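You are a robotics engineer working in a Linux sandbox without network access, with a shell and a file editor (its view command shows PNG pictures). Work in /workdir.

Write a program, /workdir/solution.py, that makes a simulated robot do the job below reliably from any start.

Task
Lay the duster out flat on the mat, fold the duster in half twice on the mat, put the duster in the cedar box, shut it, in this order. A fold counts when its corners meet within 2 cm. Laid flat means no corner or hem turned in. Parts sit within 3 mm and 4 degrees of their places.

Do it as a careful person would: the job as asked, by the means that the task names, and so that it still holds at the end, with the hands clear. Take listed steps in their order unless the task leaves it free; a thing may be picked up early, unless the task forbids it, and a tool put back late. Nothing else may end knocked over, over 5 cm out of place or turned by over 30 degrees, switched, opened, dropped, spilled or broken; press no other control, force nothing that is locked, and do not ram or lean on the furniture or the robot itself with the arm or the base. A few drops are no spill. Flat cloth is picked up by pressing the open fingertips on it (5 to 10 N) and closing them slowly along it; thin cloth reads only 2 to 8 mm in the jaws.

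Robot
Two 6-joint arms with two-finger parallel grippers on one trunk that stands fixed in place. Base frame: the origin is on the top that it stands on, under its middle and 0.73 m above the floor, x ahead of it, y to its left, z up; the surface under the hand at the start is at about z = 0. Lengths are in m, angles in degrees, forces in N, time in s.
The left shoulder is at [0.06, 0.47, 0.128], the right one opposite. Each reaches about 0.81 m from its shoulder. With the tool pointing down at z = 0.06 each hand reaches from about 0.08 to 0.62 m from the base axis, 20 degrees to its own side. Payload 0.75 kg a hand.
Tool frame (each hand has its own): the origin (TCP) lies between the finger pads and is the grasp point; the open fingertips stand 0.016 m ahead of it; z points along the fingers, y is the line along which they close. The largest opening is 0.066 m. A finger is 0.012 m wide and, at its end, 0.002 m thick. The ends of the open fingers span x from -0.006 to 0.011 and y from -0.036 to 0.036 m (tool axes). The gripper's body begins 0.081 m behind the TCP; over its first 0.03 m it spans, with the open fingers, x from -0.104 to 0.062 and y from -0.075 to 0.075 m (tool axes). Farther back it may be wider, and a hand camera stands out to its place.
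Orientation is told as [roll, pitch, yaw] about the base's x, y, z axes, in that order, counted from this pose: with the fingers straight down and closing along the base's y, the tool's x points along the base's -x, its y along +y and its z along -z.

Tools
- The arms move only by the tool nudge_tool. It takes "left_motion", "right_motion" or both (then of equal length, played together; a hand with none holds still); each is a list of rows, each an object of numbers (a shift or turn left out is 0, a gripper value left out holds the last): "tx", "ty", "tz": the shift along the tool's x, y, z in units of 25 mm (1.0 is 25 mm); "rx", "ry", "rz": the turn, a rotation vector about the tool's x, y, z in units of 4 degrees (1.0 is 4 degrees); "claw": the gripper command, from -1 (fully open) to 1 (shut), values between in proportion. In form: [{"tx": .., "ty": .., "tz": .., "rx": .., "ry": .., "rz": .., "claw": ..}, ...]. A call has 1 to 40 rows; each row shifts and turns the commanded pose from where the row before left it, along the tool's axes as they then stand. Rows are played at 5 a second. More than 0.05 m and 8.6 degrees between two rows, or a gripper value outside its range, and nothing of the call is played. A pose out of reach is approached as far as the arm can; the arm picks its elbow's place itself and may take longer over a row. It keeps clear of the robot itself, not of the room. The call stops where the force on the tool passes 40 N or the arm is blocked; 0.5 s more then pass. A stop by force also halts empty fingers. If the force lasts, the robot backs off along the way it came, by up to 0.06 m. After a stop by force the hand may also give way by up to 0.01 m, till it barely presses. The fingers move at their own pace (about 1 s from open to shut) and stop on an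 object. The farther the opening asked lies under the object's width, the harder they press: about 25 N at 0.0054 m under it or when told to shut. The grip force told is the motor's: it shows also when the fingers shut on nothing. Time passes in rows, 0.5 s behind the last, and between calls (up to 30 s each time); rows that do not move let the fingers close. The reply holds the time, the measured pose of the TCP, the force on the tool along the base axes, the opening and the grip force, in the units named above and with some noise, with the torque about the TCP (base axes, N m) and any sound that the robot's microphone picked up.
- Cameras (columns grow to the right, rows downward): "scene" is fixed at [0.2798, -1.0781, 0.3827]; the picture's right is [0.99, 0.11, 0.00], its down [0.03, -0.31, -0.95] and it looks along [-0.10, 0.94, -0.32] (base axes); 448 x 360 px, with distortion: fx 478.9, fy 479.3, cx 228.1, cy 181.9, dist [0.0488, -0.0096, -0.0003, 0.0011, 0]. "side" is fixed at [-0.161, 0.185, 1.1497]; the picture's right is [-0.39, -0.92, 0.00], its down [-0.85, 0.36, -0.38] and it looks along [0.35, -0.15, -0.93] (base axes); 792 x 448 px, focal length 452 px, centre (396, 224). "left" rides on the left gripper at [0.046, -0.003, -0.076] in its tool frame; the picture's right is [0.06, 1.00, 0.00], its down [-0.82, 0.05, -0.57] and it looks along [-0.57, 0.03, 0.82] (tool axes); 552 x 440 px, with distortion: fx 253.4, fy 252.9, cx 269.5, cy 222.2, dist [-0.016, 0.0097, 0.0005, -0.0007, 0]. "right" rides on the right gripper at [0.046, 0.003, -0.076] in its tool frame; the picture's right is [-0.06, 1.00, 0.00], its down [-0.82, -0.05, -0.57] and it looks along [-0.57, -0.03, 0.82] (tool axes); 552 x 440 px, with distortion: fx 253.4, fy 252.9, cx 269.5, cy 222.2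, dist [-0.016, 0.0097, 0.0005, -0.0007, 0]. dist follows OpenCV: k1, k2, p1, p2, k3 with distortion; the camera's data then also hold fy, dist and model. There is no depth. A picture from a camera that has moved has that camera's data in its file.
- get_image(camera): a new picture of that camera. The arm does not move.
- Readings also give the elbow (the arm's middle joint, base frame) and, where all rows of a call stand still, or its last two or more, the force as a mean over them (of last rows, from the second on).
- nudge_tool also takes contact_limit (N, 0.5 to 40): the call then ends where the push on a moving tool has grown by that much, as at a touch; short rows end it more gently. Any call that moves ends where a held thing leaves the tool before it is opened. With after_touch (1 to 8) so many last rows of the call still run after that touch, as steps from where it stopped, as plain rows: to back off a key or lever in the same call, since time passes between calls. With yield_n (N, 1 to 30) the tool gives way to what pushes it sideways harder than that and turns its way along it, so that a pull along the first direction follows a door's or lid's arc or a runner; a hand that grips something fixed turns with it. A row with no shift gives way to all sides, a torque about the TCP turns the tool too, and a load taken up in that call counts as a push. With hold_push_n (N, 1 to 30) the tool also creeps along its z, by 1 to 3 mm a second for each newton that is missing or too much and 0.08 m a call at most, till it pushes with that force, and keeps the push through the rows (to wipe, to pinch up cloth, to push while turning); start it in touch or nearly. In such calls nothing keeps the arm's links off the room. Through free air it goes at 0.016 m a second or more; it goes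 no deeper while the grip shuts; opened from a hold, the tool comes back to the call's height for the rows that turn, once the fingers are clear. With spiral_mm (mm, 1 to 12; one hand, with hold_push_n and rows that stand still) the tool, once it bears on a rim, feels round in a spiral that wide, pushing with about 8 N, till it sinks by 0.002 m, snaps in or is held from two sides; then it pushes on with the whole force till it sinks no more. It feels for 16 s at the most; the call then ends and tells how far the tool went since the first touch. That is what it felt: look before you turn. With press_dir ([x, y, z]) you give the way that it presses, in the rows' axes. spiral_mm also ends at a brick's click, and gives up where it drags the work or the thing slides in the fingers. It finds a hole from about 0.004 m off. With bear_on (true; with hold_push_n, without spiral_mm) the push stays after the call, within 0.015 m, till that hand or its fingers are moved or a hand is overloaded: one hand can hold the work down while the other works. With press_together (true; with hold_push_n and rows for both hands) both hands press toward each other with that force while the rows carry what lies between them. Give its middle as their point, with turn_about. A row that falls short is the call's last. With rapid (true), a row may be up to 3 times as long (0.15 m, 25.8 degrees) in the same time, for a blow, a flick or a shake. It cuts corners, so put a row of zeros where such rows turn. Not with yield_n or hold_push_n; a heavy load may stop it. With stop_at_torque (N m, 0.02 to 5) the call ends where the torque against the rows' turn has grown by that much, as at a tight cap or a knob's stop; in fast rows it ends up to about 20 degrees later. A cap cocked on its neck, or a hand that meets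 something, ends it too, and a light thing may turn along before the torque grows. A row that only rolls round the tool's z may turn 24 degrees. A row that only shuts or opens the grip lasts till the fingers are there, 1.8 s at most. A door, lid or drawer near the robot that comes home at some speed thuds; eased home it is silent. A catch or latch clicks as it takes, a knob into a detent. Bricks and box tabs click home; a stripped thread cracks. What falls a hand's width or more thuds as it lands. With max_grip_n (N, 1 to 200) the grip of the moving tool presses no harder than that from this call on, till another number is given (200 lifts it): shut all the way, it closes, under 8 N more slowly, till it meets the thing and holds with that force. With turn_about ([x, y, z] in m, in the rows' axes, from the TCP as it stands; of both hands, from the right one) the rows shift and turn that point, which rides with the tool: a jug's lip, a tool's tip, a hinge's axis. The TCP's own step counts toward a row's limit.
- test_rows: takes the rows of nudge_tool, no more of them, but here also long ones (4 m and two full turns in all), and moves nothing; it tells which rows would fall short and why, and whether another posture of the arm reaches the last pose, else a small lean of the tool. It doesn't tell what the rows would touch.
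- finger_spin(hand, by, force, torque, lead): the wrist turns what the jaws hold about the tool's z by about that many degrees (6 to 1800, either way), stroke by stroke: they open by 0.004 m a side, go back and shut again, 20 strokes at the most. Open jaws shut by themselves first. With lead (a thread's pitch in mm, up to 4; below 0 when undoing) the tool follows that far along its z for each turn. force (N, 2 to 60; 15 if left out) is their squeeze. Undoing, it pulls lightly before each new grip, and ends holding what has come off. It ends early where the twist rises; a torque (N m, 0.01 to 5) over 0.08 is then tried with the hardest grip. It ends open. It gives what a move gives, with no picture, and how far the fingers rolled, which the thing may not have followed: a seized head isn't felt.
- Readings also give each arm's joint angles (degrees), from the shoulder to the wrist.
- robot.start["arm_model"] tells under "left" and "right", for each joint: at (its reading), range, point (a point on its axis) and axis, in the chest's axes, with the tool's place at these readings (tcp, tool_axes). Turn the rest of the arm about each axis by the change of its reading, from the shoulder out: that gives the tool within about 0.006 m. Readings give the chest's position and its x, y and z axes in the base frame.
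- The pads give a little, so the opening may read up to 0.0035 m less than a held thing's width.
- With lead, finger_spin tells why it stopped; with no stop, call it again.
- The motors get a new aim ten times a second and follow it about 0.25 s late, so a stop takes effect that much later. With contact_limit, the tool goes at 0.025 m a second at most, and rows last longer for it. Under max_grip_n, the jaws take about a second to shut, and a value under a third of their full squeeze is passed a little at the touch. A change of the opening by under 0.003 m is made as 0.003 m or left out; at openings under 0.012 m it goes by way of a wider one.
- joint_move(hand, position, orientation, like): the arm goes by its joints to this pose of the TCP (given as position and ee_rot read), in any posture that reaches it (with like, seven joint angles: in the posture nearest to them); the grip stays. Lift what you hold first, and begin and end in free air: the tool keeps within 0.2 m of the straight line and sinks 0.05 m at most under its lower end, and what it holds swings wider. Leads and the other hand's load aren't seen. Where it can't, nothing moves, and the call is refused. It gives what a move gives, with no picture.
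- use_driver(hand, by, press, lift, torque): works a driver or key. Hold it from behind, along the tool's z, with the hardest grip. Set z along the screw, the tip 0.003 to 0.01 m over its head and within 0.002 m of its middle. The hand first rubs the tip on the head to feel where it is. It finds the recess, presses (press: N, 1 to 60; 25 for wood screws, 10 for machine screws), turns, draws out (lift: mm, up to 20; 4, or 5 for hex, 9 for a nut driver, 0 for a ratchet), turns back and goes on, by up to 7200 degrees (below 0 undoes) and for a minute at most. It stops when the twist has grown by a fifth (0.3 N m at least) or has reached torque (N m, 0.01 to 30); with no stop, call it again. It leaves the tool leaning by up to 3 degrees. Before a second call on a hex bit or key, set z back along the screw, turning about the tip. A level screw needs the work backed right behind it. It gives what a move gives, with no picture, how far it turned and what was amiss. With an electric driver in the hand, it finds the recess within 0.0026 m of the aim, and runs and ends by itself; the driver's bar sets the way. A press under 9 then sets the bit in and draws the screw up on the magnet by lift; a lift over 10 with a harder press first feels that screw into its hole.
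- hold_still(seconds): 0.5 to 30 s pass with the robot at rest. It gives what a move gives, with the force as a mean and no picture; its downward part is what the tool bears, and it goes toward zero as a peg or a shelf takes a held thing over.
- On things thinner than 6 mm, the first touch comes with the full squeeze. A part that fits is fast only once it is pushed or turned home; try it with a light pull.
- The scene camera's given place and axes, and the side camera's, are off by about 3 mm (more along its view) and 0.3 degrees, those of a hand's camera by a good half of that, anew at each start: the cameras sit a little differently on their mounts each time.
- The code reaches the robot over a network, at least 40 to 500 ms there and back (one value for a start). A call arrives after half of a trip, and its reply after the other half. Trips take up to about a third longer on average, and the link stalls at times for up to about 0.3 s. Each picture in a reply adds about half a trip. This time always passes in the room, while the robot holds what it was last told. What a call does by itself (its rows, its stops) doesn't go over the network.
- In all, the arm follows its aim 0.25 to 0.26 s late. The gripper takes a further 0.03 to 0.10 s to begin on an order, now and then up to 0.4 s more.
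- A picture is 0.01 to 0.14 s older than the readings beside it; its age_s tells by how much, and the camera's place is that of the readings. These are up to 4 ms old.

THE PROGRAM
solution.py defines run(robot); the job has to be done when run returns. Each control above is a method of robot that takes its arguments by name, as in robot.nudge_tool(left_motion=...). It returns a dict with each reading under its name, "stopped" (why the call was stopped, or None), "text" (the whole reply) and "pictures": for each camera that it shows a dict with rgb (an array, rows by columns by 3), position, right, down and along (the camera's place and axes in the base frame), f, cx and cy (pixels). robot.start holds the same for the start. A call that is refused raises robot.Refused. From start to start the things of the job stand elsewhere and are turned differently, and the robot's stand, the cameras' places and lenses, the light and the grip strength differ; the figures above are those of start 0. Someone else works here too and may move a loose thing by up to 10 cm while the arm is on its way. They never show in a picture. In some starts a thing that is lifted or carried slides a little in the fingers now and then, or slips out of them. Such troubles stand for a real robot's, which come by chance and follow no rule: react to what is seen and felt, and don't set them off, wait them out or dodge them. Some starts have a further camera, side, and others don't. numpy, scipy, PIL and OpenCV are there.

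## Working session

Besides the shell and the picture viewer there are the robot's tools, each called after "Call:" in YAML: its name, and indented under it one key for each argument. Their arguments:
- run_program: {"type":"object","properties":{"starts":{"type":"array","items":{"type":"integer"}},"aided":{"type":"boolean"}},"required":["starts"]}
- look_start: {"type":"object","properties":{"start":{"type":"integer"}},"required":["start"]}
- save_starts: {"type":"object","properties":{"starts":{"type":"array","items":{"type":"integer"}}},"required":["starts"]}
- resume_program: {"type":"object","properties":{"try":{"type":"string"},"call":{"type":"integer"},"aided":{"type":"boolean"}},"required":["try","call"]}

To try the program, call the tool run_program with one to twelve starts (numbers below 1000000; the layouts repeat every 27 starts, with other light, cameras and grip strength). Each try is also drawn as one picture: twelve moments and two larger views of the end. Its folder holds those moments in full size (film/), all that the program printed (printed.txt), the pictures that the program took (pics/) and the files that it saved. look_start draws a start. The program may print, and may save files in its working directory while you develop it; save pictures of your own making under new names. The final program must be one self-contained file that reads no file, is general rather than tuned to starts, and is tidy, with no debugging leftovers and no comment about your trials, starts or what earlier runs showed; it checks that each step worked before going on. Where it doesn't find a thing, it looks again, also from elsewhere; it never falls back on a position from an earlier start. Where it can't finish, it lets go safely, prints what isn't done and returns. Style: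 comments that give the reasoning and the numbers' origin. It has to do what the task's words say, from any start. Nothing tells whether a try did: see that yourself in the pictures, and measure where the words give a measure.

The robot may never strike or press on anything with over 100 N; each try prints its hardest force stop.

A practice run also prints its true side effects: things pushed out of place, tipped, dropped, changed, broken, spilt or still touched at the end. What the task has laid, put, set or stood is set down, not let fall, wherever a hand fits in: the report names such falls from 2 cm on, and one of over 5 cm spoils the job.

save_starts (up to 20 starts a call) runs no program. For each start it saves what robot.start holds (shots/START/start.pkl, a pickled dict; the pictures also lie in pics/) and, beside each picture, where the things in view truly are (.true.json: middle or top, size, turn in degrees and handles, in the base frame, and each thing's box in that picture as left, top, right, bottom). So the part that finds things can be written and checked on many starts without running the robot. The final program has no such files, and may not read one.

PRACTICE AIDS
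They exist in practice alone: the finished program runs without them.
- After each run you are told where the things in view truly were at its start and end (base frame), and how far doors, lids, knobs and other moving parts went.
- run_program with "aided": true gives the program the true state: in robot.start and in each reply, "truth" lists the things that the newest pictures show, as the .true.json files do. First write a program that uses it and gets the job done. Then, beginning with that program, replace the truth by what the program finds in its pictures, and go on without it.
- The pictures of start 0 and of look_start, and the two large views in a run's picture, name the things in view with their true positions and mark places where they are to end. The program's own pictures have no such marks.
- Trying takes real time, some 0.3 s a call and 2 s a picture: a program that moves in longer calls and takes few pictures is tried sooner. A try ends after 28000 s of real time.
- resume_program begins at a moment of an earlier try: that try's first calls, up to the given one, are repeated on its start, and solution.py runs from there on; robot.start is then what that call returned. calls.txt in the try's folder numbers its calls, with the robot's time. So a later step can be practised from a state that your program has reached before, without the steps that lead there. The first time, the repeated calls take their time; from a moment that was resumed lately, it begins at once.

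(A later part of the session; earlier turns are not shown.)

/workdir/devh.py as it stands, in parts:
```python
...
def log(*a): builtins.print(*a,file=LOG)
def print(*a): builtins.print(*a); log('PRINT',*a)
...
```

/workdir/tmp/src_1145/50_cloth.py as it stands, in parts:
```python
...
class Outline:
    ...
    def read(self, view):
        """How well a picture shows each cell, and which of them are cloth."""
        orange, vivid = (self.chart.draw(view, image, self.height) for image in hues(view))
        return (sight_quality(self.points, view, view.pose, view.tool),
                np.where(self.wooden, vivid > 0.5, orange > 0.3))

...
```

View /workdir/tmp/a.png

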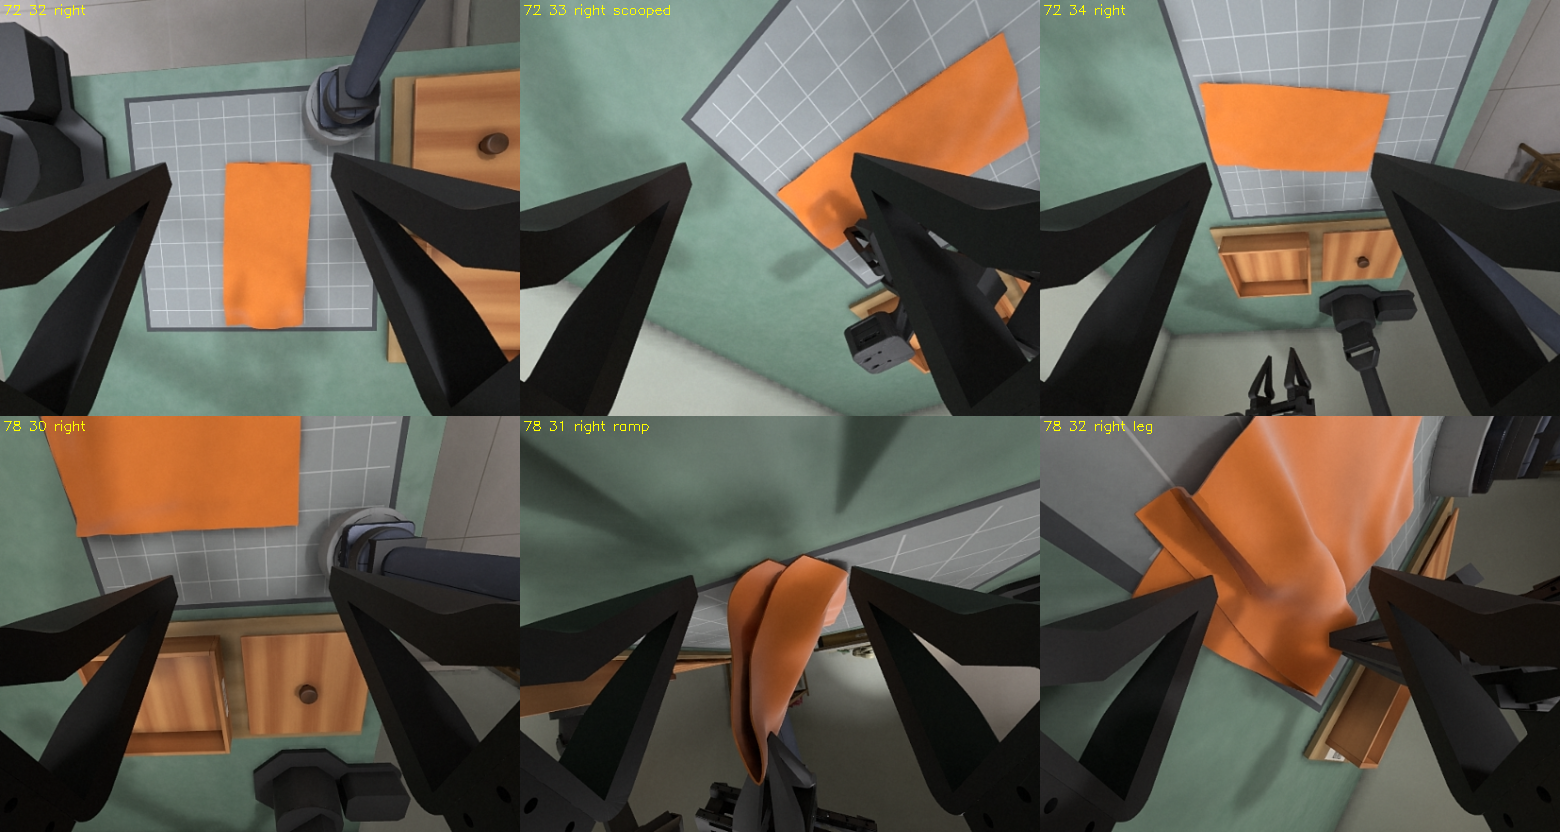

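```bash
cd /workdir && cat src/10_base.py src/20_arm.py; cat tmp/ramp.py
```

```text
import itertools
import re

import cv2
import numpy as np
from scipy import ndimage
from scipy.optimize import least_squares

# ---------------------------------------------------------------- geometry

UP = np.array([0.0, 0.0, 1.0])
FINGERS_DOWN = np.diag([-1.0, 1.0, -1.0])   # the tool's axes at roll = pitch = yaw = 0
TIP_AHEAD = 0.016                           # fingertips ahead of the TCP
FULL_OPENING = 0.066


class Trouble(Exception):
    """A step cannot be carried out as planned."""


def vec(*parts):
    return np.hstack(parts).astype(float)


def norm(v):
    return float(np.linalg.norm(v))


def unit(v):
    return np.asarray(v, float) / max(norm(v), 1e-12)


def heading(degrees):
    return vec(np.cos(np.radians(degrees)), np.sin(np.radians(degrees)))


def bearing(v):
    return float(np.degrees(np.arctan2(v[1], v[0])))


def across(v):
    """The level vector a quarter turn to the left of v."""
    return vec(-v[1], v[0])


def wrap(angle, period=360.0):
    return (angle + period / 2) % period - period / 2


def rotation(rotvec):
    return cv2.Rodrigues(np.asarray(rotvec, float))[0]


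def rotvec_of(R):
    axis = 0.5 * vec(R[2, 1] - R[1, 2], R[0, 2] - R[2, 0], R[1, 0] - R[0, 1])
    cosine = (np.trace(R) - 1) / 2
    if cosine < -0.99:
        return cv2.Rodrigues(np.ascontiguousarray(R))[0].ravel()
    return unit(axis) * np.arctan2(norm(axis), cosine)


def spin(axis, degrees):
    return rotation(np.eye(3)["xyz".index(axis)] * np.radians(degrees))


def pose_of(position, R):
    T = np.eye(4)
    T[:3, :3], T[:3, 3] = R, position
    return T


def inverse(T):
    return pose_of(-T[:3, :3].T @ T[:3, 3], T[:3, :3].T)


def shifted(T, by):
    return pose_of(T[:3, 3] + by, T[:3, :3])


def between(A, B, share):
    turn = rotvec_of(A[:3, :3].T @ B[:3, :3])
    return pose_of(A[:3, 3] + share * (B[:3, 3] - A[:3, 3]), A[:3, :3] @ rotation(share * turn))


def attitude(yaw, lean=0.0):
    """Fingers down, closing across the yaw, leaning toward the yaw: both tips stay level."""
    return spin("z", yaw) @ spin("y", -lean) @ FINGERS_DOWN


def tip_pose(point, R):
    """The TCP's pose that puts the fingertips at this point."""
    return pose_of(point - TIP_AHEAD * R[:, 2], R)


def tip_of(T):
    return T[:3, 3] + TIP_AHEAD * T[:3, 2]
# ---------------------------------------------------------------- the arms

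# Spread of an arm's errors: six joint offsets (rad), then the shift of its foot, the shift of
# its camera on the mount (m) and the camera's turn (rad).  The sizes are those of the data sheet:
# some millimetres and 2 to 6 degrees at the tool, mostly from the light wrist joints.
ERROR_SPREAD = vec(np.radians([0.5, 0.5, 0.5, 2.5, 2.5, 3.5]), [0.006] * 3, [0.002] * 3,
                   np.radians([0.2] * 3))

# A hand as three boxes in its tool's axes: the fingers' rail, the bracket with the camera, the wrist.
# The robot's own check of its rows leaves the bracket out, so two hands are kept apart here.
HAND_PARTS = np.array([[(-0.05, -0.076, -0.105), (0.03, 0.076, -0.075)],
                       [(-0.124, -0.025, -0.145), (0.062, 0.025, -0.085)],
                       [(-0.05, -0.04, -0.2), (0.05, 0.04, -0.1)]])
HAND = np.vstack([list(itertools.product(*np.linspace(low, high, 5).T)) for low, high in HAND_PARTS])
HANDS_APART = 0.012


def placed(points, T):
    return points @ T[:3, :3].T + T[:3, 3]


def hands_gap(A, B):
    points = np.vstack([placed(HAND, inverse(A) @ B), placed(HAND, inverse(B) @ A)])[:, None]
    outside = np.maximum(np.maximum(HAND_PARTS[:, 0] - points, points - HAND_PARTS[:, 1]), 0)
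    return np.linalg.norm(outside, axis=2).min()


class Arm:
    """One arm: its readings, its kinematics and its calibration.

    Poses are true ones, in the frame that the mat's grid fixes, unless they are called 'read'.
    """

    def __init__(self, name, start):
        model = start["arm_model"][name]
        chest = pose_of(start["chest position"], np.array(start["chest axes"]).T)
        self.name = name
        self.joints = [i for i, axis in enumerate(model["axis"]) if any(axis)]
        self.axes = [unit(chest[:3, :3] @ model["axis"][i]) for i in self.joints]
        self.points = [(chest @ vec(model["point"][i], 1))[:3] for i in self.joints]
        self.rest_angles = np.radians(model["at"])[self.joints]
        self.limits = np.radians(model["range"])[self.joints]
        left, _, right = np.linalg.svd(np.array(model["tool_axes"]).T)
        self.rest_pose = chest @ pose_of(model["tcp"], left @ right)
        self.shoulder = self.points[1]
        self.errors = np.zeros(len(ERROR_SPREAD))
        self.update(start)
        self.forget_command()
        self.view = self.grey = None        # its camera's last picture, and the mat's colour in it

    def update(self, reply):
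        roll, pitch, yaw = reply[self.name + "_ee_rot"]
        R = spin("z", yaw) @ spin("y", pitch) @ spin("x", roll) @ FINGERS_DOWN
        self.read_pose = pose_of(reply[self.name + "_position"], R)
        self.angles = np.radians(reply[self.name + "_joint angles"])[self.joints]
        self.width = reply[self.name + "_width"]
        self.force = vec(reply.get(self.name + "_mean force", reply[self.name + "_ft_force"]))

    def forget_command(self):
        """After a stop or a regulated push the robot goes on from where the tool is."""
        self.command, self.command_angles = self.read_pose, self.angles

    def chain(self, angles):
        """The tool's pose at these joint angles, and the Jacobian there."""
        T, axes, points = np.eye(4), [], []
        for axis, point, change in zip(self.axes, self.points, angles - self.rest_angles):
            axes.append(T[:3, :3] @ axis)
            points.append(T[:3, :3] @ point + T[:3, 3])
            R = rotation(axis * change)
            T = T @ pose_of(point - R @ point, R)
        T = T @ self.rest_pose
        return T, np.hstack([np.cross(axes, T[:3, 3] - points), axes]).T

    def pose_at(self, angles, errors=None):
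        errors = self.errors if errors is None else errors
        return shifted(self.chain(angles + errors[:6])[0], errors[6:9])

    def correction(self, angles, errors=None):
        """What turns a read pose at these joint readings into the true one."""
        return self.pose_at(angles, errors) @ inverse(self.chain(angles)[0])

    def camera_pose(self, angles, told, errors=None):
        errors = self.errors if errors is None else errors
        return self.correction(angles, errors) @ told @ pose_of(errors[9:12], rotation(errors[12:]))

    @property
    def pose(self):
        return self.correction(self.angles) @ self.read_pose

    @property
    def aim(self):
        return self.correction(self.command_angles) @ self.command

    @property
    def tip(self):
        return tip_of(self.pose)

    def solve(self, pose, near=None, margin=2.0):
        """Joint readings that truly give this pose, or None if it is out of reach."""
        goal = shifted(pose, -self.errors[6:9])
        if near is None:
            near = self.posture_toward(pose)
        angles = near + self.errors[:6]
        for _ in range(40):
            T, J = self.chain(angles)
            miss = vec(goal[:3, 3] - T[:3, 3], rotvec_of(goal[:3, :3] @ T[:3, :3].T))
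            if norm(miss) < 2e-5:
                angles = angles - self.errors[:6]
                room = np.minimum(angles - self.limits[:, 0], self.limits[:, 1] - angles)
                # A nearly straight elbow can neither feel nor hold a height.
                bent = angles[2] > np.radians(15 + margin)
                return angles if bent and room.min() > np.radians(margin) else None
            step = np.linalg.solve(J.T @ J + 1e-6 * np.eye(6), J.T @ miss)
            angles = angles + step * min(1.0, 0.4 / np.abs(step).max())
        return None

    def posture_toward(self, pose):
        """An elbow-up posture that faces this pose, as a first guess for solve."""
        facing = bearing(pose[:3, 3] - self.shoulder)
        roll = wrap(bearing(pose[:3, 1]) - 90 - facing)
        sense = np.sign(self.axes[0][2])
        return np.radians([sense * facing, 15, 90, 0, 75, -sense * roll])

    def reaches(self, pose, margin=6.0):
        return self.solve(pose, margin=margin) is not None

    def toward(self, point, R):
        """The fingertips at this point, leaning outward from R as far as the reach calls for."""
        axis = -vec(across(unit((point - self.shoulder)[:2])), 0)
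        for lean in range(0, 58, 3):
            pose = tip_pose(point, rotation(axis * np.radians(lean)) @ R)
            if self.reaches(pose):
                return pose
        raise Trouble(f"the {self.name} arm does not reach {np.round(point, 3)}")

    def rows(self, track):
        """Rows for a list of (pose, opening), and the command that they leave."""
        rows, command, angles = [], self.command, self.command_angles
        for pose, opening in track:
            solved = None if pose is None else self.solve(pose, angles, margin=-10.0)
            angles = angles if solved is None else solved
            goal = command if pose is None else inverse(self.correction(angles)) @ pose
            step = inverse(command) @ goal
            amounts = vec(step[:3, 3] / 0.025, np.degrees(rotvec_of(step[:3, :3])) / 4)
            rows.append(dict(zip(("tx", "ty", "tz", "rx", "ry", "rz"), amounts.round(5).tolist())))
            if opening is not None:
                rows[-1]["claw"] = float(np.clip(1 - 2 * opening / FULL_OPENING, -1, 1))
            command = goal
        return rows, command, angles


class Rig:
    """Both arms and the cameras."""

    ROWS_PER_SECOND = 5
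    MOST_ROWS = 40

    def __init__(self, robot):
        self.robot = robot
        self.left, self.right = Arm("left", robot.start), Arm("right", robot.start)
        self.arms = (self.left, self.right)
        for arm in self.arms:
            self.look(arm)

    def other(self, arm):
        return self.left if arm is self.right else self.right

    def play(self, tracks, **options):
        """Plays {arm: [(pose or None, opening or None), ...]}; tells why it stopped, or None."""
        count = max(len(track) for track in tracks.values())
        tracks = {arm: track + [(None, None)] * (count - len(track)) for arm, track in tracks.items()}
        for first in range(0, count, self.MOST_ROWS):
            plans = {arm: arm.rows(track[first:first + self.MOST_ROWS]) for arm, track in tracks.items()}
            motions = {arm.name + "_motion": plan[0] for arm, plan in plans.items()}
            try:
                reply = self.robot.nudge_tool(**motions, **options)
            except self.robot.Refused as refusal:
                raise Trouble(f"a move was refused: {refusal}")
            for arm in self.arms:
                arm.update(reply)
            # Near the mast the robot may hold a hand back by a few millimetres, which cloth forgives.
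            short = [float(way) + 0.001 * float(turn)
                     for way, turn in re.findall(r"short by ([\d.]+) m and ([\d.]+) degrees", reply["text"])]
            stopped = reply["stopped"] or ("out of reach" if max(short, default=0) > 0.011 else None)
            for arm, (_, command, angles) in plans.items():
                arm.command, arm.command_angles = command, angles
                if stopped or short or "hold_push_n" in options:
                    arm.forget_command()
            if stopped:
                return stopped
        return None

    def move(self, ways, speed=0.18, opening=None, **options):
        """Moves {arm: pose or list of poses} in step along straight lines, easing in and out."""
        ways = {arm: [arm.aim] + (way if isinstance(way, list) else [way]) for arm, way in ways.items()}
        # 38 degrees a second stays under the 8.6 degrees that a plain row may turn.
        times, turn_rate = [0.0], np.radians(76 if options.get("rapid") else 38)
        for leg in range(len(next(iter(ways.values()))) - 1):
            steps = [inverse(way[leg]) @ way[leg + 1] for way in ways.values()]
            needs = [max(norm(step[:3, 3]) / speed, norm(rotvec_of(step[:3, :3])) / turn_rate) for step in steps]
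            times.append(times[-1] + max(1e-4, *needs))
        count = int(np.ceil(times[-1] * self.ROWS_PER_SECOND + 1.5))
        pace = np.minimum(1, np.minimum(np.arange(count) + 1, count - np.arange(count)) / 2)
        moments = np.cumsum(pace) / pace.sum() * times[-1]
        places = np.interp(moments, times, np.arange(len(times)))
        legs = np.minimum(places.astype(int), len(times) - 2)
        tracks = {arm: [(between(way[leg], way[leg + 1], place - leg), opening)
                        for leg, place in zip(legs, places)] for arm, way in ways.items()}
        return self.play(tracks, **options)

    @staticmethod
    def ways(stages):
        """Each arm's poses in a list of {arm: pose}; an arm that a stage leaves out waits."""
        ways = {arm: [arm.aim] for stage in stages for arm in stage}
        for stage in stages:
            for arm, way in ways.items():
                way.append(stage.get(arm, way[-1]))
        return {arm: way[1:] for arm, way in ways.items()}

    def follow(self, stages, **options):
        return self.move(self.ways(stages), **options)

    def route(self, goals):
        """Stages to {arm: pose} along straight lines in the joints, which never wind a wrist up."""
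        ends = {arm: arm.solve(pose) for arm, pose in goals.items()}
        if any(end is None for end in ends.values()):
            raise Trouble("a pose is out of reach")
        return [{arm: arm.pose_at(arm.command_angles + (end - arm.command_angles) * share)
                 for arm, end in ends.items()} for share in (0.25, 0.5, 0.75)] + [goals]

    def travel(self, goals, opening=FULL_OPENING):
        """Takes empty hands through free air."""
        stopped = self.follow(self.route(goals), speed=0.24, opening=opening)
        if stopped:
            raise Trouble(f"a hand was stopped on its way: {stopped}")

    def allows(self, stages):
        """Whether the arms get through a list of {arm: pose} without meeting the robot itself."""
        if not all(arm.reaches(pose, margin=1.0) for stage in stages for arm, pose in stage.items()):
            return False
        pair = {arm: arm.aim for arm in self.arms}
        for stage in stages:
            before, pair = pair, {**pair, **stage}
            for share in (0.5, 1.0):
                if hands_gap(*(between(before[arm], pair[arm], share) for arm in self.arms)) < HANDS_APART:
                    return False
        motions = {arm.name + "_motion": arm.rows([(pose, None) for pose in way])[0]
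                   for arm, way in self.ways(stages).items()}
        try:
            return "short" not in self.robot.test_rows(**motions)["text"]
        except self.robot.Refused:
            return False

    def settle(self, goals, within=0.0015, tries=3):
        """Friction leaves the soft joints short of their aim: aims past it by what is missing."""
        for _ in range(tries):
            misses = {arm: (goal[:3, 3] - arm.pose[:3, 3], goal[:3, :3] @ arm.pose[:3, :3].T)
                      for arm, goal in goals.items()}
            if max(norm(shift) for shift, _ in misses.values()) > 0.025:
                raise Trouble("a hand is held back from its place")
            tracks = {arm: [(pose_of(arm.aim[:3, 3] + shift, turn @ arm.aim[:3, :3]), None), (None, None)]
                      for arm, (shift, turn) in misses.items()
                      if max(norm(shift), 0.2 * norm(rotvec_of(turn))) > within}
            if not tracks:
                return
            self.play(tracks)

    def sink_toward(self, arm, goal, heights):
        """Comes down over a pose in steps, and puts right on each what the last one missed.

        A joint that turns back loses some millimetres to friction, so the hand never stops sinking.
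        """
        for height in heights:
            miss = goal[:3, 3] + UP * height - arm.pose[:3, 3]
            turn = goal[:3, :3] @ arm.pose[:3, :3].T
            aim = pose_of(arm.aim[:3, 3] + vec(miss[:2], min(miss[2], -0.001)), turn @ arm.aim[:3, :3])
            if self.play({arm: [(between(arm.aim, aim, 0.6), None), (aim, None)] + [(None, None)] * 3}):
                return

    def jaws(self, arms, opening, rows=2, **options):
        return self.play({arm: [(None, opening)] * rows for arm in arms}, **options)

    def look(self, arm):
        picture = self.robot.get_image(camera=arm.name)["pictures"][arm.name]
        arm.view = View(picture, arm)
        return arm.view
import sys; sys.path.insert(0,'/workdir')
exec(open('/workdir/solution.py').read().split('import os, pickle')[0])
def show(table):
    P=[]
    for (way,h),(d,i,z,turn,tilt,roll) in table:
        P.append((vec(0.113-way,h),skimming(vec(-d,i),beak(heading(turn),tilt,-roll),FULL_OPENING,z)))
    for (a,p),(b,q) in zip(P,P[1:]):
        for s in (0,0.33,0.67):
            L=a+(b-a)*s; T=between(p,q,s); n=unit(vec(-L[1],L[0]))   # upward normal in (Y,Z)
            out=[]
            for sg in (-1,1):
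                tip=tip_of(T)+T[:3,1]*np.sign(T[2,1])*sg*0.033
                pts=tip-np.outer(np.linspace(0,0.09,46),T[:3,2]); pts=pts[pts[:,0]<0.001]
                dist=pts[:,1:]@n
                out.append((np.round(tip*1000).astype(int).tolist(), None if not len(pts) else round(1000*(dist.max() if sg<0 else dist.min()))))
            print(np.round(L*1000),'inner',out[0],'outer',out[1])
    print()
show([((0.047,0.1),(0.009, 0.056, 0.016, 170, 46, 10)),((0.03,0.078),(0.011, 0.043, 0.013, 164, 48, 35)),((0.015,0.055),(0.014, 0.032, 0.011, 157, 49, 62)),((0.005,0.03),(0.019, 0.026, 0.009, 150, 50, 90)),((0.005,0.03),(0.019, 0.026, 0.009, 150, 50, 90))])
show([((0.047,0.1),(0.009, 0.056, 0.016, 170, 46, 10)),((0.04,0.091),(0.013, 0.044, 0.012, 162, 48, 42)),((0.03,0.078),(0.018, 0.033, 0.009, 154, 50, 70)),((0.02,0.064),(0.019, 0.026, 0.009, 150, 50, 90)),((0.005,0.03),(0.019, 0.026, 0.009, 150, 50, 90))])
```

```bash
cd /workdir && cat > tmp/f2p.py <<'E'
import sys,re,glob
for run in sys.argv[1:]:
  for d in sorted(glob.glob('/workdir/runs/%s_start*'%run),key=lambda d:int(d.split('start')[-1])):
    try: L=open(d+'/log.txt').read().split('\n')
    except: continue
    for i,l in enumerate(L):
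        if l.startswith('PLAN TurnOver'):
            j=i+1
            while j<len(L) and ' l 8 ' not in L[j]: j+=1
            if j>=len(L): continue
            print(run,d.split('start')[-1],'n',j-i,L[i+3].split(' F ')[1][:22],'|',L[j-1].split(' l ')[1][2:90],'|',L[j].split(' l 8 ')[1][:125])
            for k in range(j,min(j+25,len(L))):
                if L[k].startswith('LEG') or L[k].startswith('ACT scoop'): print('     ',L[k][:200])
                if L[k].startswith('ACT scoop'): break
E
python3 tmp/f2p.py 097 095
```

```text
097 72 n 7 [0.76, -3.63, 4.3] w 0 | [0.3044, -0.0589, 0.0187] [-2.4, -29.8, -0.1] F [-4.16, 11.56, 9.81] w 0.0294 0.1    | [0.3049, -0.0714, 0.019] [-2.4, -29.8, -0.2] F [-4.38, 15.66, 7.72] w 0.0 24.8   
      ACT scoop False [0.0, 0.0659] tips [[314, -75, 7], [269, -274, 192]] plan [[311, -77], [315, -159]] [[72, -171, 5], [70, -169, 4], [339, -190, 3], [344, -189, 6]] t443 #214
097 72 n 8 [0.47, -3.51, 4.25] w  | [0.3074, -0.0719, 0.0187] [-2.9, -29.9, -3.5] F [-0.12, -2.82, 9.89] w 0.0297 0.0    | [0.3079, -0.0838, 0.019] [-2.6, -30.2, -3.8] F [-4.26, 13.76, 8.29] w 0.0 3.4   
      ACT scoop False [0.0, 0.0659] tips [[316, -88, 7], [269, -273, 190]] plan [[313, -90], [309, -172]] [[69, -169, 6], [68, -167, 5], [334, -205, 3], [339, -204, 6]] t483 #235
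097 72 n 11 [-1.91, 6.26, 2.72] w  | [0.3141, -0.0877, 0.019] [-2.4, -29.8, -7.5] F [-1.84, 2.93, 9.02] w 0.0297 0.0    | [0.3137, -0.1, 0.0191] [-2.7, -30.1, -7.6] F [-5.54, 18.73, 7.5] w 0.0 26.0   
      ACT scoop False [0.0, 0.0659] tips [[322, -105, 7], [270, -273, 191]] plan [[317, -106], [305, -186]] [[65, -165, 6], [64, -164, 5], [326, -223, 3], [331, -221, 6]] t521 #256
097 74 n 10 [-1.42, 3.67, 3.85] w  | [0.2972, -0.0623, 0.0204] [-3.6, -31.2, 1.5] F [-1.56, 0.74, 9.95] w 0.0297 0.1    | [0.2999, -0.0741, 0.0202] [-3.7, -31.5, 1.5] F [-2.35, 6.93, 9.21] w 0.002 23.2   
      LEG ramp [300, -112, 100] [359, -156, 20] [[78, -154, 3], [84, -154, 1], [355, -164, 1], [349, -172, 2]]
      LEG [300, -68, 26] [301, -144, 34] [[78, -154, 3], [84, -154, 1], [331, -186, 27], [321, -191, 25]]
      ACT scoop True [0.002, 0.0024] tips [[300, -68, 27], [318, -153, 25]] plan [[300, -64], [307, -151]] [[78, -154, 3], [84, -154, 1], [332, -181, 42], [320, -185, 41]] t308 #170
097 77 n 14 [2.96, -12.46, -0.05]  | [0.2957, -0.0548, 0.0254] [-1.8, -33.0, 4.0] F [-1.93, 5.65, 8.72] w 0.0297 0.1    | [0.298, -0.0676, 0.0253] [-1.9, -33.2, 4.0] F [-3.22, 13.61, 7.91] w 0.0026 11.5   
      LEG ramp [307, -111, 96] [364, -150, 22] [[84, -169, 2], [86, -170, 1], [359, -171, 1], [355, -180, 1]]
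      LEG [307, -68, 29] [305, -142, 35] [[84, -169, 2], [86, -171, 1], [345, -182, 34], [343, -185, 33]]
      ACT scoop True [0.0023, 0.0026] tips [[307, -68, 30], [324, -150, 23]] plan [[305, -63], [312, -148]] [[84, -169, 2], [86, -171, 1], [345, -179, 47], [342, -183, 45]] t374 #246
097 78 n 11 [-0.15, -1.74, 4.23] w | [0.302, -0.0437, 0.02] [-2.8, -28.0, 1.5] F [-2.95, 5.77, 10.65] w 0.0297 0.0    | [0.3045, -0.0573, 0.0201] [-2.8, -28.2, 1.5] F [-2.21, 5.86, 10.61] w 0.0042 7.6   
      LEG ramp [314, -104, 101] [378, -149, 20] [[93, -146, 3], [100, -147, 1], [366, -144, 1], [360, -161, 1]]
      LEG [315, -61, 28] [320, -137, 34] [[93, -146, 3], [100, -147, 1], [360, -168, 3], [337, -184, 1]]
      ACT scoop False [0.0018, 0.0199] tips [[315, -61, 28], [369, -166, 56]] plan [[315, -57], [326, -144]] [[93, -146, 3], [100, -147, 1], [362, -166, 3], [339, -183, 1]] t290 #174
097 79 n 8 [-1.18, 3.26, 3.18] w  | [0.2972, -0.0591, 0.0218] [-0.7, -31.5, -1.4] F [0.21, -4.53, 9.03] w 0.0297 0.0    | [0.2993, -0.0712, 0.0219] [-0.6, -31.6, -1.6] F [-2.99, 12.26, 7.43] w 0.0024 7.7   
      LEG ramp [303, -116, 100] [366, -159, 20] [[78, -164, 4], [83, -164, 2], [356, -167, 1], [349, -176, 1]]
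      LEG [304, -73, 24] [307, -148, 34] [[77, -165, 4], [83, -165, 2], [341, -188, 32], [337, -190, 34]]
      ACT scoop True [0.0022, 0.0024] tips [[304, -73, 24], [324, -157, 25]] plan [[304, -69], [314, -155]] [[77, -165, 4], [83, -165, 2], [342, -180, 46], [336, -182, 48]] t294 #163
097 80 n 8 [-0.53, 0.63, 3.56] w  | [0.2976, -0.0738, 0.0255] [-2.6, -34.2, -1.6] F [-0.95, -0.87, 9.58] w 0.0295 0.0    | [0.2991, -0.0849, 0.0258] [-2.4, -34.2, -1.3] F [-3.14, 14.18, 7.73] w 0.004 9.4   
      LEG ramp [302, -123, 100] [359, -167, 16] [[78, -164, 3], [79, -163, 1], [353, -185, 1], [348, -190, 1]]
      LEG [304, -80, 25] [304, -154, 36] [[78, -164, 3], [79, -163, 1], [335, -206, 21], [331, -204, 32]]
      ACT scoop True [0.0022, 0.0029] tips [[304, -80, 26], [319, -164, 24]] plan [[304, -77], [310, -160]] [[78, -164, 3], [79, -163, 1], [328, -201, 34], [321, -201, 43]] t266 #159
097 81 n 8 [-1.14, 3.76, 3.62] w  | [0.3001, -0.058, 0.0195] [-1.0, -30.3, -0.8] F [-0.32, -2.95, 9.48] w 0.0297 0.1    | [0.3027, -0.0702, 0.0195] [-1.4, -30.6, -0.5] F [-3.36, 13.13, 8.62] w 0.0063 6.3   
      LEG ramp [307, -113, 100] [371, -152, 22] [[82, -154, 2], [90, -156, 1], [360, -167, 1], [354, -177, 1]]
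      LEG [306, -70, 25] [311, -142, 34] [[82, -155, 2], [90, -156, 1], [345, -185, 32], [341, -189, 30]]
      ACT scoop True [0.002, 0.0023] tips [[306, -70, 26], [329, -150, 24]] plan [[307, -65], [318, -148]] [[82, -155, 2], [90, -156, 1], [346, -181, 46], [340, -186, 44]] t307 #169
097 82 n 10 [-0.94, 1.59, 3.88] w  | [0.3041, -0.0674, 0.0204] [2.0, -30.8, -9.7] F [0.38, -4.99, 9.65] w 0.0297 0.0    | [0.3053, -0.0787, 0.0204] [1.9, -30.6, -9.4] F [-4.13, 13.49, 8.44] w 0.0023 14.9   
      LEG ramp [307, -128, 100] [365, -177, 19] [[81, -158, 7], [89, -159, 1], [359, -186, 1], [352, -195, 1]]
      LEG [311, -85, 27] [309, -161, 33] [[81, -158, 7], [89, -159, 1], [338, -207, 28], [334, -208, 29]]
      ACT scoop True [0.002, 0.0026] tips [[311, -85, 27], [326, -172, 22]] plan [[311, -81], [315, -168]] [[81, -158, 7], [89, -159, 1], [338, -203, 41], [336, -205, 44]] t300 #177
097 83 n 9 [0.26, -2.34, 3.81] w  | [0.3094, -0.043, 0.0203] [-0.5, -29.7, 3.2] F [-0.94, 1.26, 9.5] w 0.0294 0.2    | [0.3117, -0.0547, 0.0205] [-0.2, -29.6, 2.9] F [-3.92, 13.66, 7.78] w 0.0087 14.3   
      LEG ramp [312, -111, 96] [367, -155, 20] [[83, -155, 2], [353, -178, 1], [359, -171, 1], [89, -156, 1]]
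      LEG [314, -67, 25] [308, -141, 35] [[86, -151, 2], [335, -187, 31], [335, -186, 12], [92, -152, 1]]
      ACT scoop True [0.0021, 0.0036] tips [[314, -67, 26], [324, -148, 24]] plan [[314, -64], [316, -149]] [[89, -155, 2], [331, -181, 31], [330, -181, 23], [96, -156, 1]] t352 #218
095 60 n 9 [-0.92, 0.87, 3.87] w  | [0.3052, -0.0626, 0.0185] [-1.9, -28.8, 0.0] F [-0.36, -0.99, 9.74] w 0.0295 0.0    | [0.3072, -0.0738, 0.0183] [-1.5, -29.1, -0.1] F [-4.28, 14.51, 9.18] w 0.0022 25.8   
      LEG ramp [313, -120, 101] [367, -161, 19] [[363, -175, 1], [358, -187, 5], [90, -157, 7], [93, -157, 1]]
      LEG [314, -75, 25] [309, -148, 33] [[339, -186, 38], [329, -189, 46], [90, -157, 7], [93, -157, 1]]
      ACT scoop True [0.0018, 0.0025] tips [[315, -75, 26], [327, -158, 22]] plan [[314, -72], [316, -155]] [[336, -189, 42], [332, -191, 46], [90, -157, 7], [93, -157, 1]] t826 #451
095 61 n 11 [0.43, -2.16, 4.36] w  | [0.3073, -0.0499, 0.024] [-1.8, -32.4, 1.1] F [-1.67, 1.81, 10.39] w 0.0291 0.1    | [0.3098, -0.0602, 0.0241] [-1.5, -32.6, 1.2] F [-4.4, 15.61, 9.64] w 0.0021 22.8   
      LEG ramp [313, -108, 101] [373, -151, 21] [[94, -149, 11], [355, -171, 8], [364, -161, 1], [94, -144, 1]]
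      LEG [314, -67, 26] [315, -138, 34] [[94, -149, 11], [329, -173, 40], [350, -181, 34], [93, -144, 1]]
      ACT scoop True [0.0019, 0.0027] tips [[314, -66, 26], [332, -147, 23]] plan [[313, -62], [323, -145]] [[94, -149, 11], [336, -178, 46], [350, -179, 47], [93, -144, 1]] t910 #487
095 62 n 11 [0.27, -3.1, 4.54] w 0 | [0.2943, -0.0504, 0.0231] [0.0, -32.2, 2.0] F [-2.93, 7.88, 11.3] w 0.0294 0.0    | [0.296, -0.0626, 0.0233] [0.2, -32.5, 1.9] F [-3.01, 12.76, 9.11] w 0.0022 12.8   
      LEG ramp [301, -114, 100] [364, -149, 20] [[87, -151, 1], [85, -154, 4], [353, -174, 1], [352, -164, 1]]
      LEG [302, -70, 26] [302, -139, 34] [[89, -150, 1], [87, -153, 5], [329, -192, 18], [324, -190, 13]]
      ACT scoop True [0.0022, 0.0026] tips [[302, -70, 27], [322, -147, 24]] plan [[302, -65], [311, -146]] [[89, -150, 1], [87, -153, 5], [322, -191, 40], [327, -188, 33]] t715 #395
095 63 n 10 [-1.33, 2.03, 3.64] w  | [0.3112, -0.0553, 0.0265] [-2.7, -34.3, 5.5] F [0.78, -6.45, 10.61] w 0.0296 0.0    | [0.3122, -0.066, 0.0265] [-2.7, -34.4, 5.6] F [-3.04, 12.17, 8.36] w 0.0036 10.3   
      LEG ramp [310, -117, 98] [372, -158, 20] [[86, -158, 3], [92, -156, 1], [363, -170, 1], [354, -184, 1]]
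      LEG [310, -75, 27] [313, -145, 35] [[86, -157, 3], [92, -156, 1], [343, -197, 28], [336, -198, 24]]
      ACT scoop True [0.0023, 0.0025] tips [[310, -75, 27], [330, -156, 23]] plan [[311, -70], [320, -152]] [[86, -158, 3], [92, -156, 1], [341, -193, 43], [332, -196, 36]] t313 #169
095 65 n 8 [0.39, -0.84, 4.0] w 0 | [0.3013, -0.0665, 0.0224] [-0.1, -31.4, -4.7] F [0.44, -3.21, 9.51] w 0.0295 0.0    | [0.3016, -0.0781, 0.0224] [-0.2, -31.6, -4.7] F [-2.59, 11.84, 7.91] w 0.0022 8.8   
      LEG ramp [303, -124, 99] [360, -169, 21] [[77, -160, 2], [83, -161, 6], [350, -188, 1], [333, -170, 1]]
      LEG [305, -81, 25] [304, -155, 34] [[78, -159, 3], [84, -160, 6], [328, -204, 23], [327, -202, 17]]
      ACT scoop True [0.0022, 0.0025] tips [[305, -81, 25], [319, -165, 23]] plan [[305, -77], [309, -162]] [[78, -159, 3], [83, -161, 6], [320, -202, 41], [323, -200, 34]] t370 #212
095 67 n 9 [0.13, -2.23, 4.1] w 0 | [0.3029, -0.0404, 0.0215] [-0.4, -31.1, 3.7] F [-0.96, 0.39, 9.99] w 0.0295 0.0    | [0.3079, -0.0528, 0.0239] [-0.6, -31.8, 3.8] F [-3.42, 13.89, 11.0] w 0.0076 15.8   
      LEG ramp [308, -108, 100] [367, -153, 21] [[361, -187, 1], [95, -163, 18], [89, -168, 1], [358, -177, 1]]
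      LEG [308, -65, 25] [307, -142, 34] [[352, -186, 38], [92, -165, 18], [86, -170, 1], [345, -186, 32]]
      ACT scoop True [0.0016, 0.0025] tips [[308, -64, 25], [325, -151, 24]] plan [[308, -61], [315, -150]] [[348, -183, 52], [92, -165, 18], [86, -170, 1], [345, -183, 47]] t710 #452
095 68 n 9 [0.49, -3.86, 4.52] w  | [0.3004, -0.0505, 0.0196] [-1.6, -30.9, 5.9] F [-1.55, 1.84, 11.05] w 0.0296 0.1    | [0.3024, -0.0622, 0.0196] [-1.5, -30.9, 5.8] F [-3.37, 13.29, 8.79] w 0.0042 11.1   
      LEG ramp [310, -116, 93] [369, -154, 21] [[363, -181, 1], [88, -168, 1], [87, -171, 3], [357, -187, 7]]
      LEG [310, -72, 29] [310, -143, 35] [[350, -189, 35], [91, -167, 1], [90, -170, 3], [343, -185, 42]]
      ACT scoop True [0.0023, 0.0027] tips [[310, -72, 29], [327, -152, 24]] plan [[310, -68], [318, -151]] [[350, -185, 49], [91, -167, 1], [90, -170, 3], [344, -184, 54]] t659 #374
095 69 n 8 [0.16, -0.45, 3.76] w  | [0.2814, -0.0566, 0.0219] [-2.8, -31.1, 1.7] F [-1.14, 3.05, 9.31] w 0.0297 0.0    | [0.2828, -0.0686, 0.0222] [-3.3, -31.3, 1.9] F [-2.3, 9.41, 9.05] w 0.0053 5.4   
      LEG ramp [291, -109, 95] [346, -147, 21] [[69, -168, 1], [337, -177, 10], [336, -170, 1], [70, -148, 1]]
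      LEG [290, -66, 28] [286, -139, 33] [[69, -167, 1], [319, -178, 43], [321, -183, 31], [70, -148, 1]]
      ACT scoop True [0.002, 0.0023] tips [[290, -66, 28], [304, -146, 24]] plan [[290, -61], [295, -146]] [[69, -167, 1], [323, -177, 56], [321, -179, 47], [70, -148, 1]] t790 #420
095 71 n 9 [0.41, -1.31, 4.13] w  | [0.2898, -0.0548, 0.0194] [-2.8, -31.0, 2.5] F [-0.24, -0.2, 9.87] w 0.0296 0.0    | [0.2909, -0.0682, 0.0198] [-2.9, -31.1, 2.4] F [-2.49, 11.07, 8.48] w 0.0042 8.6   
      LEG ramp [304, -107, 95] [360, -149, 20] [[87, -160, 1], [83, -161, 2], [356, -174, 1], [358, -164, 1]]
      LEG [302, -65, 26] [301, -139, 34] [[87, -160, 1], [83, -161, 2], [344, -176, 37], [342, -176, 34]]
      ACT scoop True [0.0023, 0.0023] tips [[302, -65, 27], [317, -149, 23]] plan [[303, -60], [308, -146]] [[87, -160, 1], [83, -161, 2], [341, -175, 50], [340, -174, 47]] t597 #306
```

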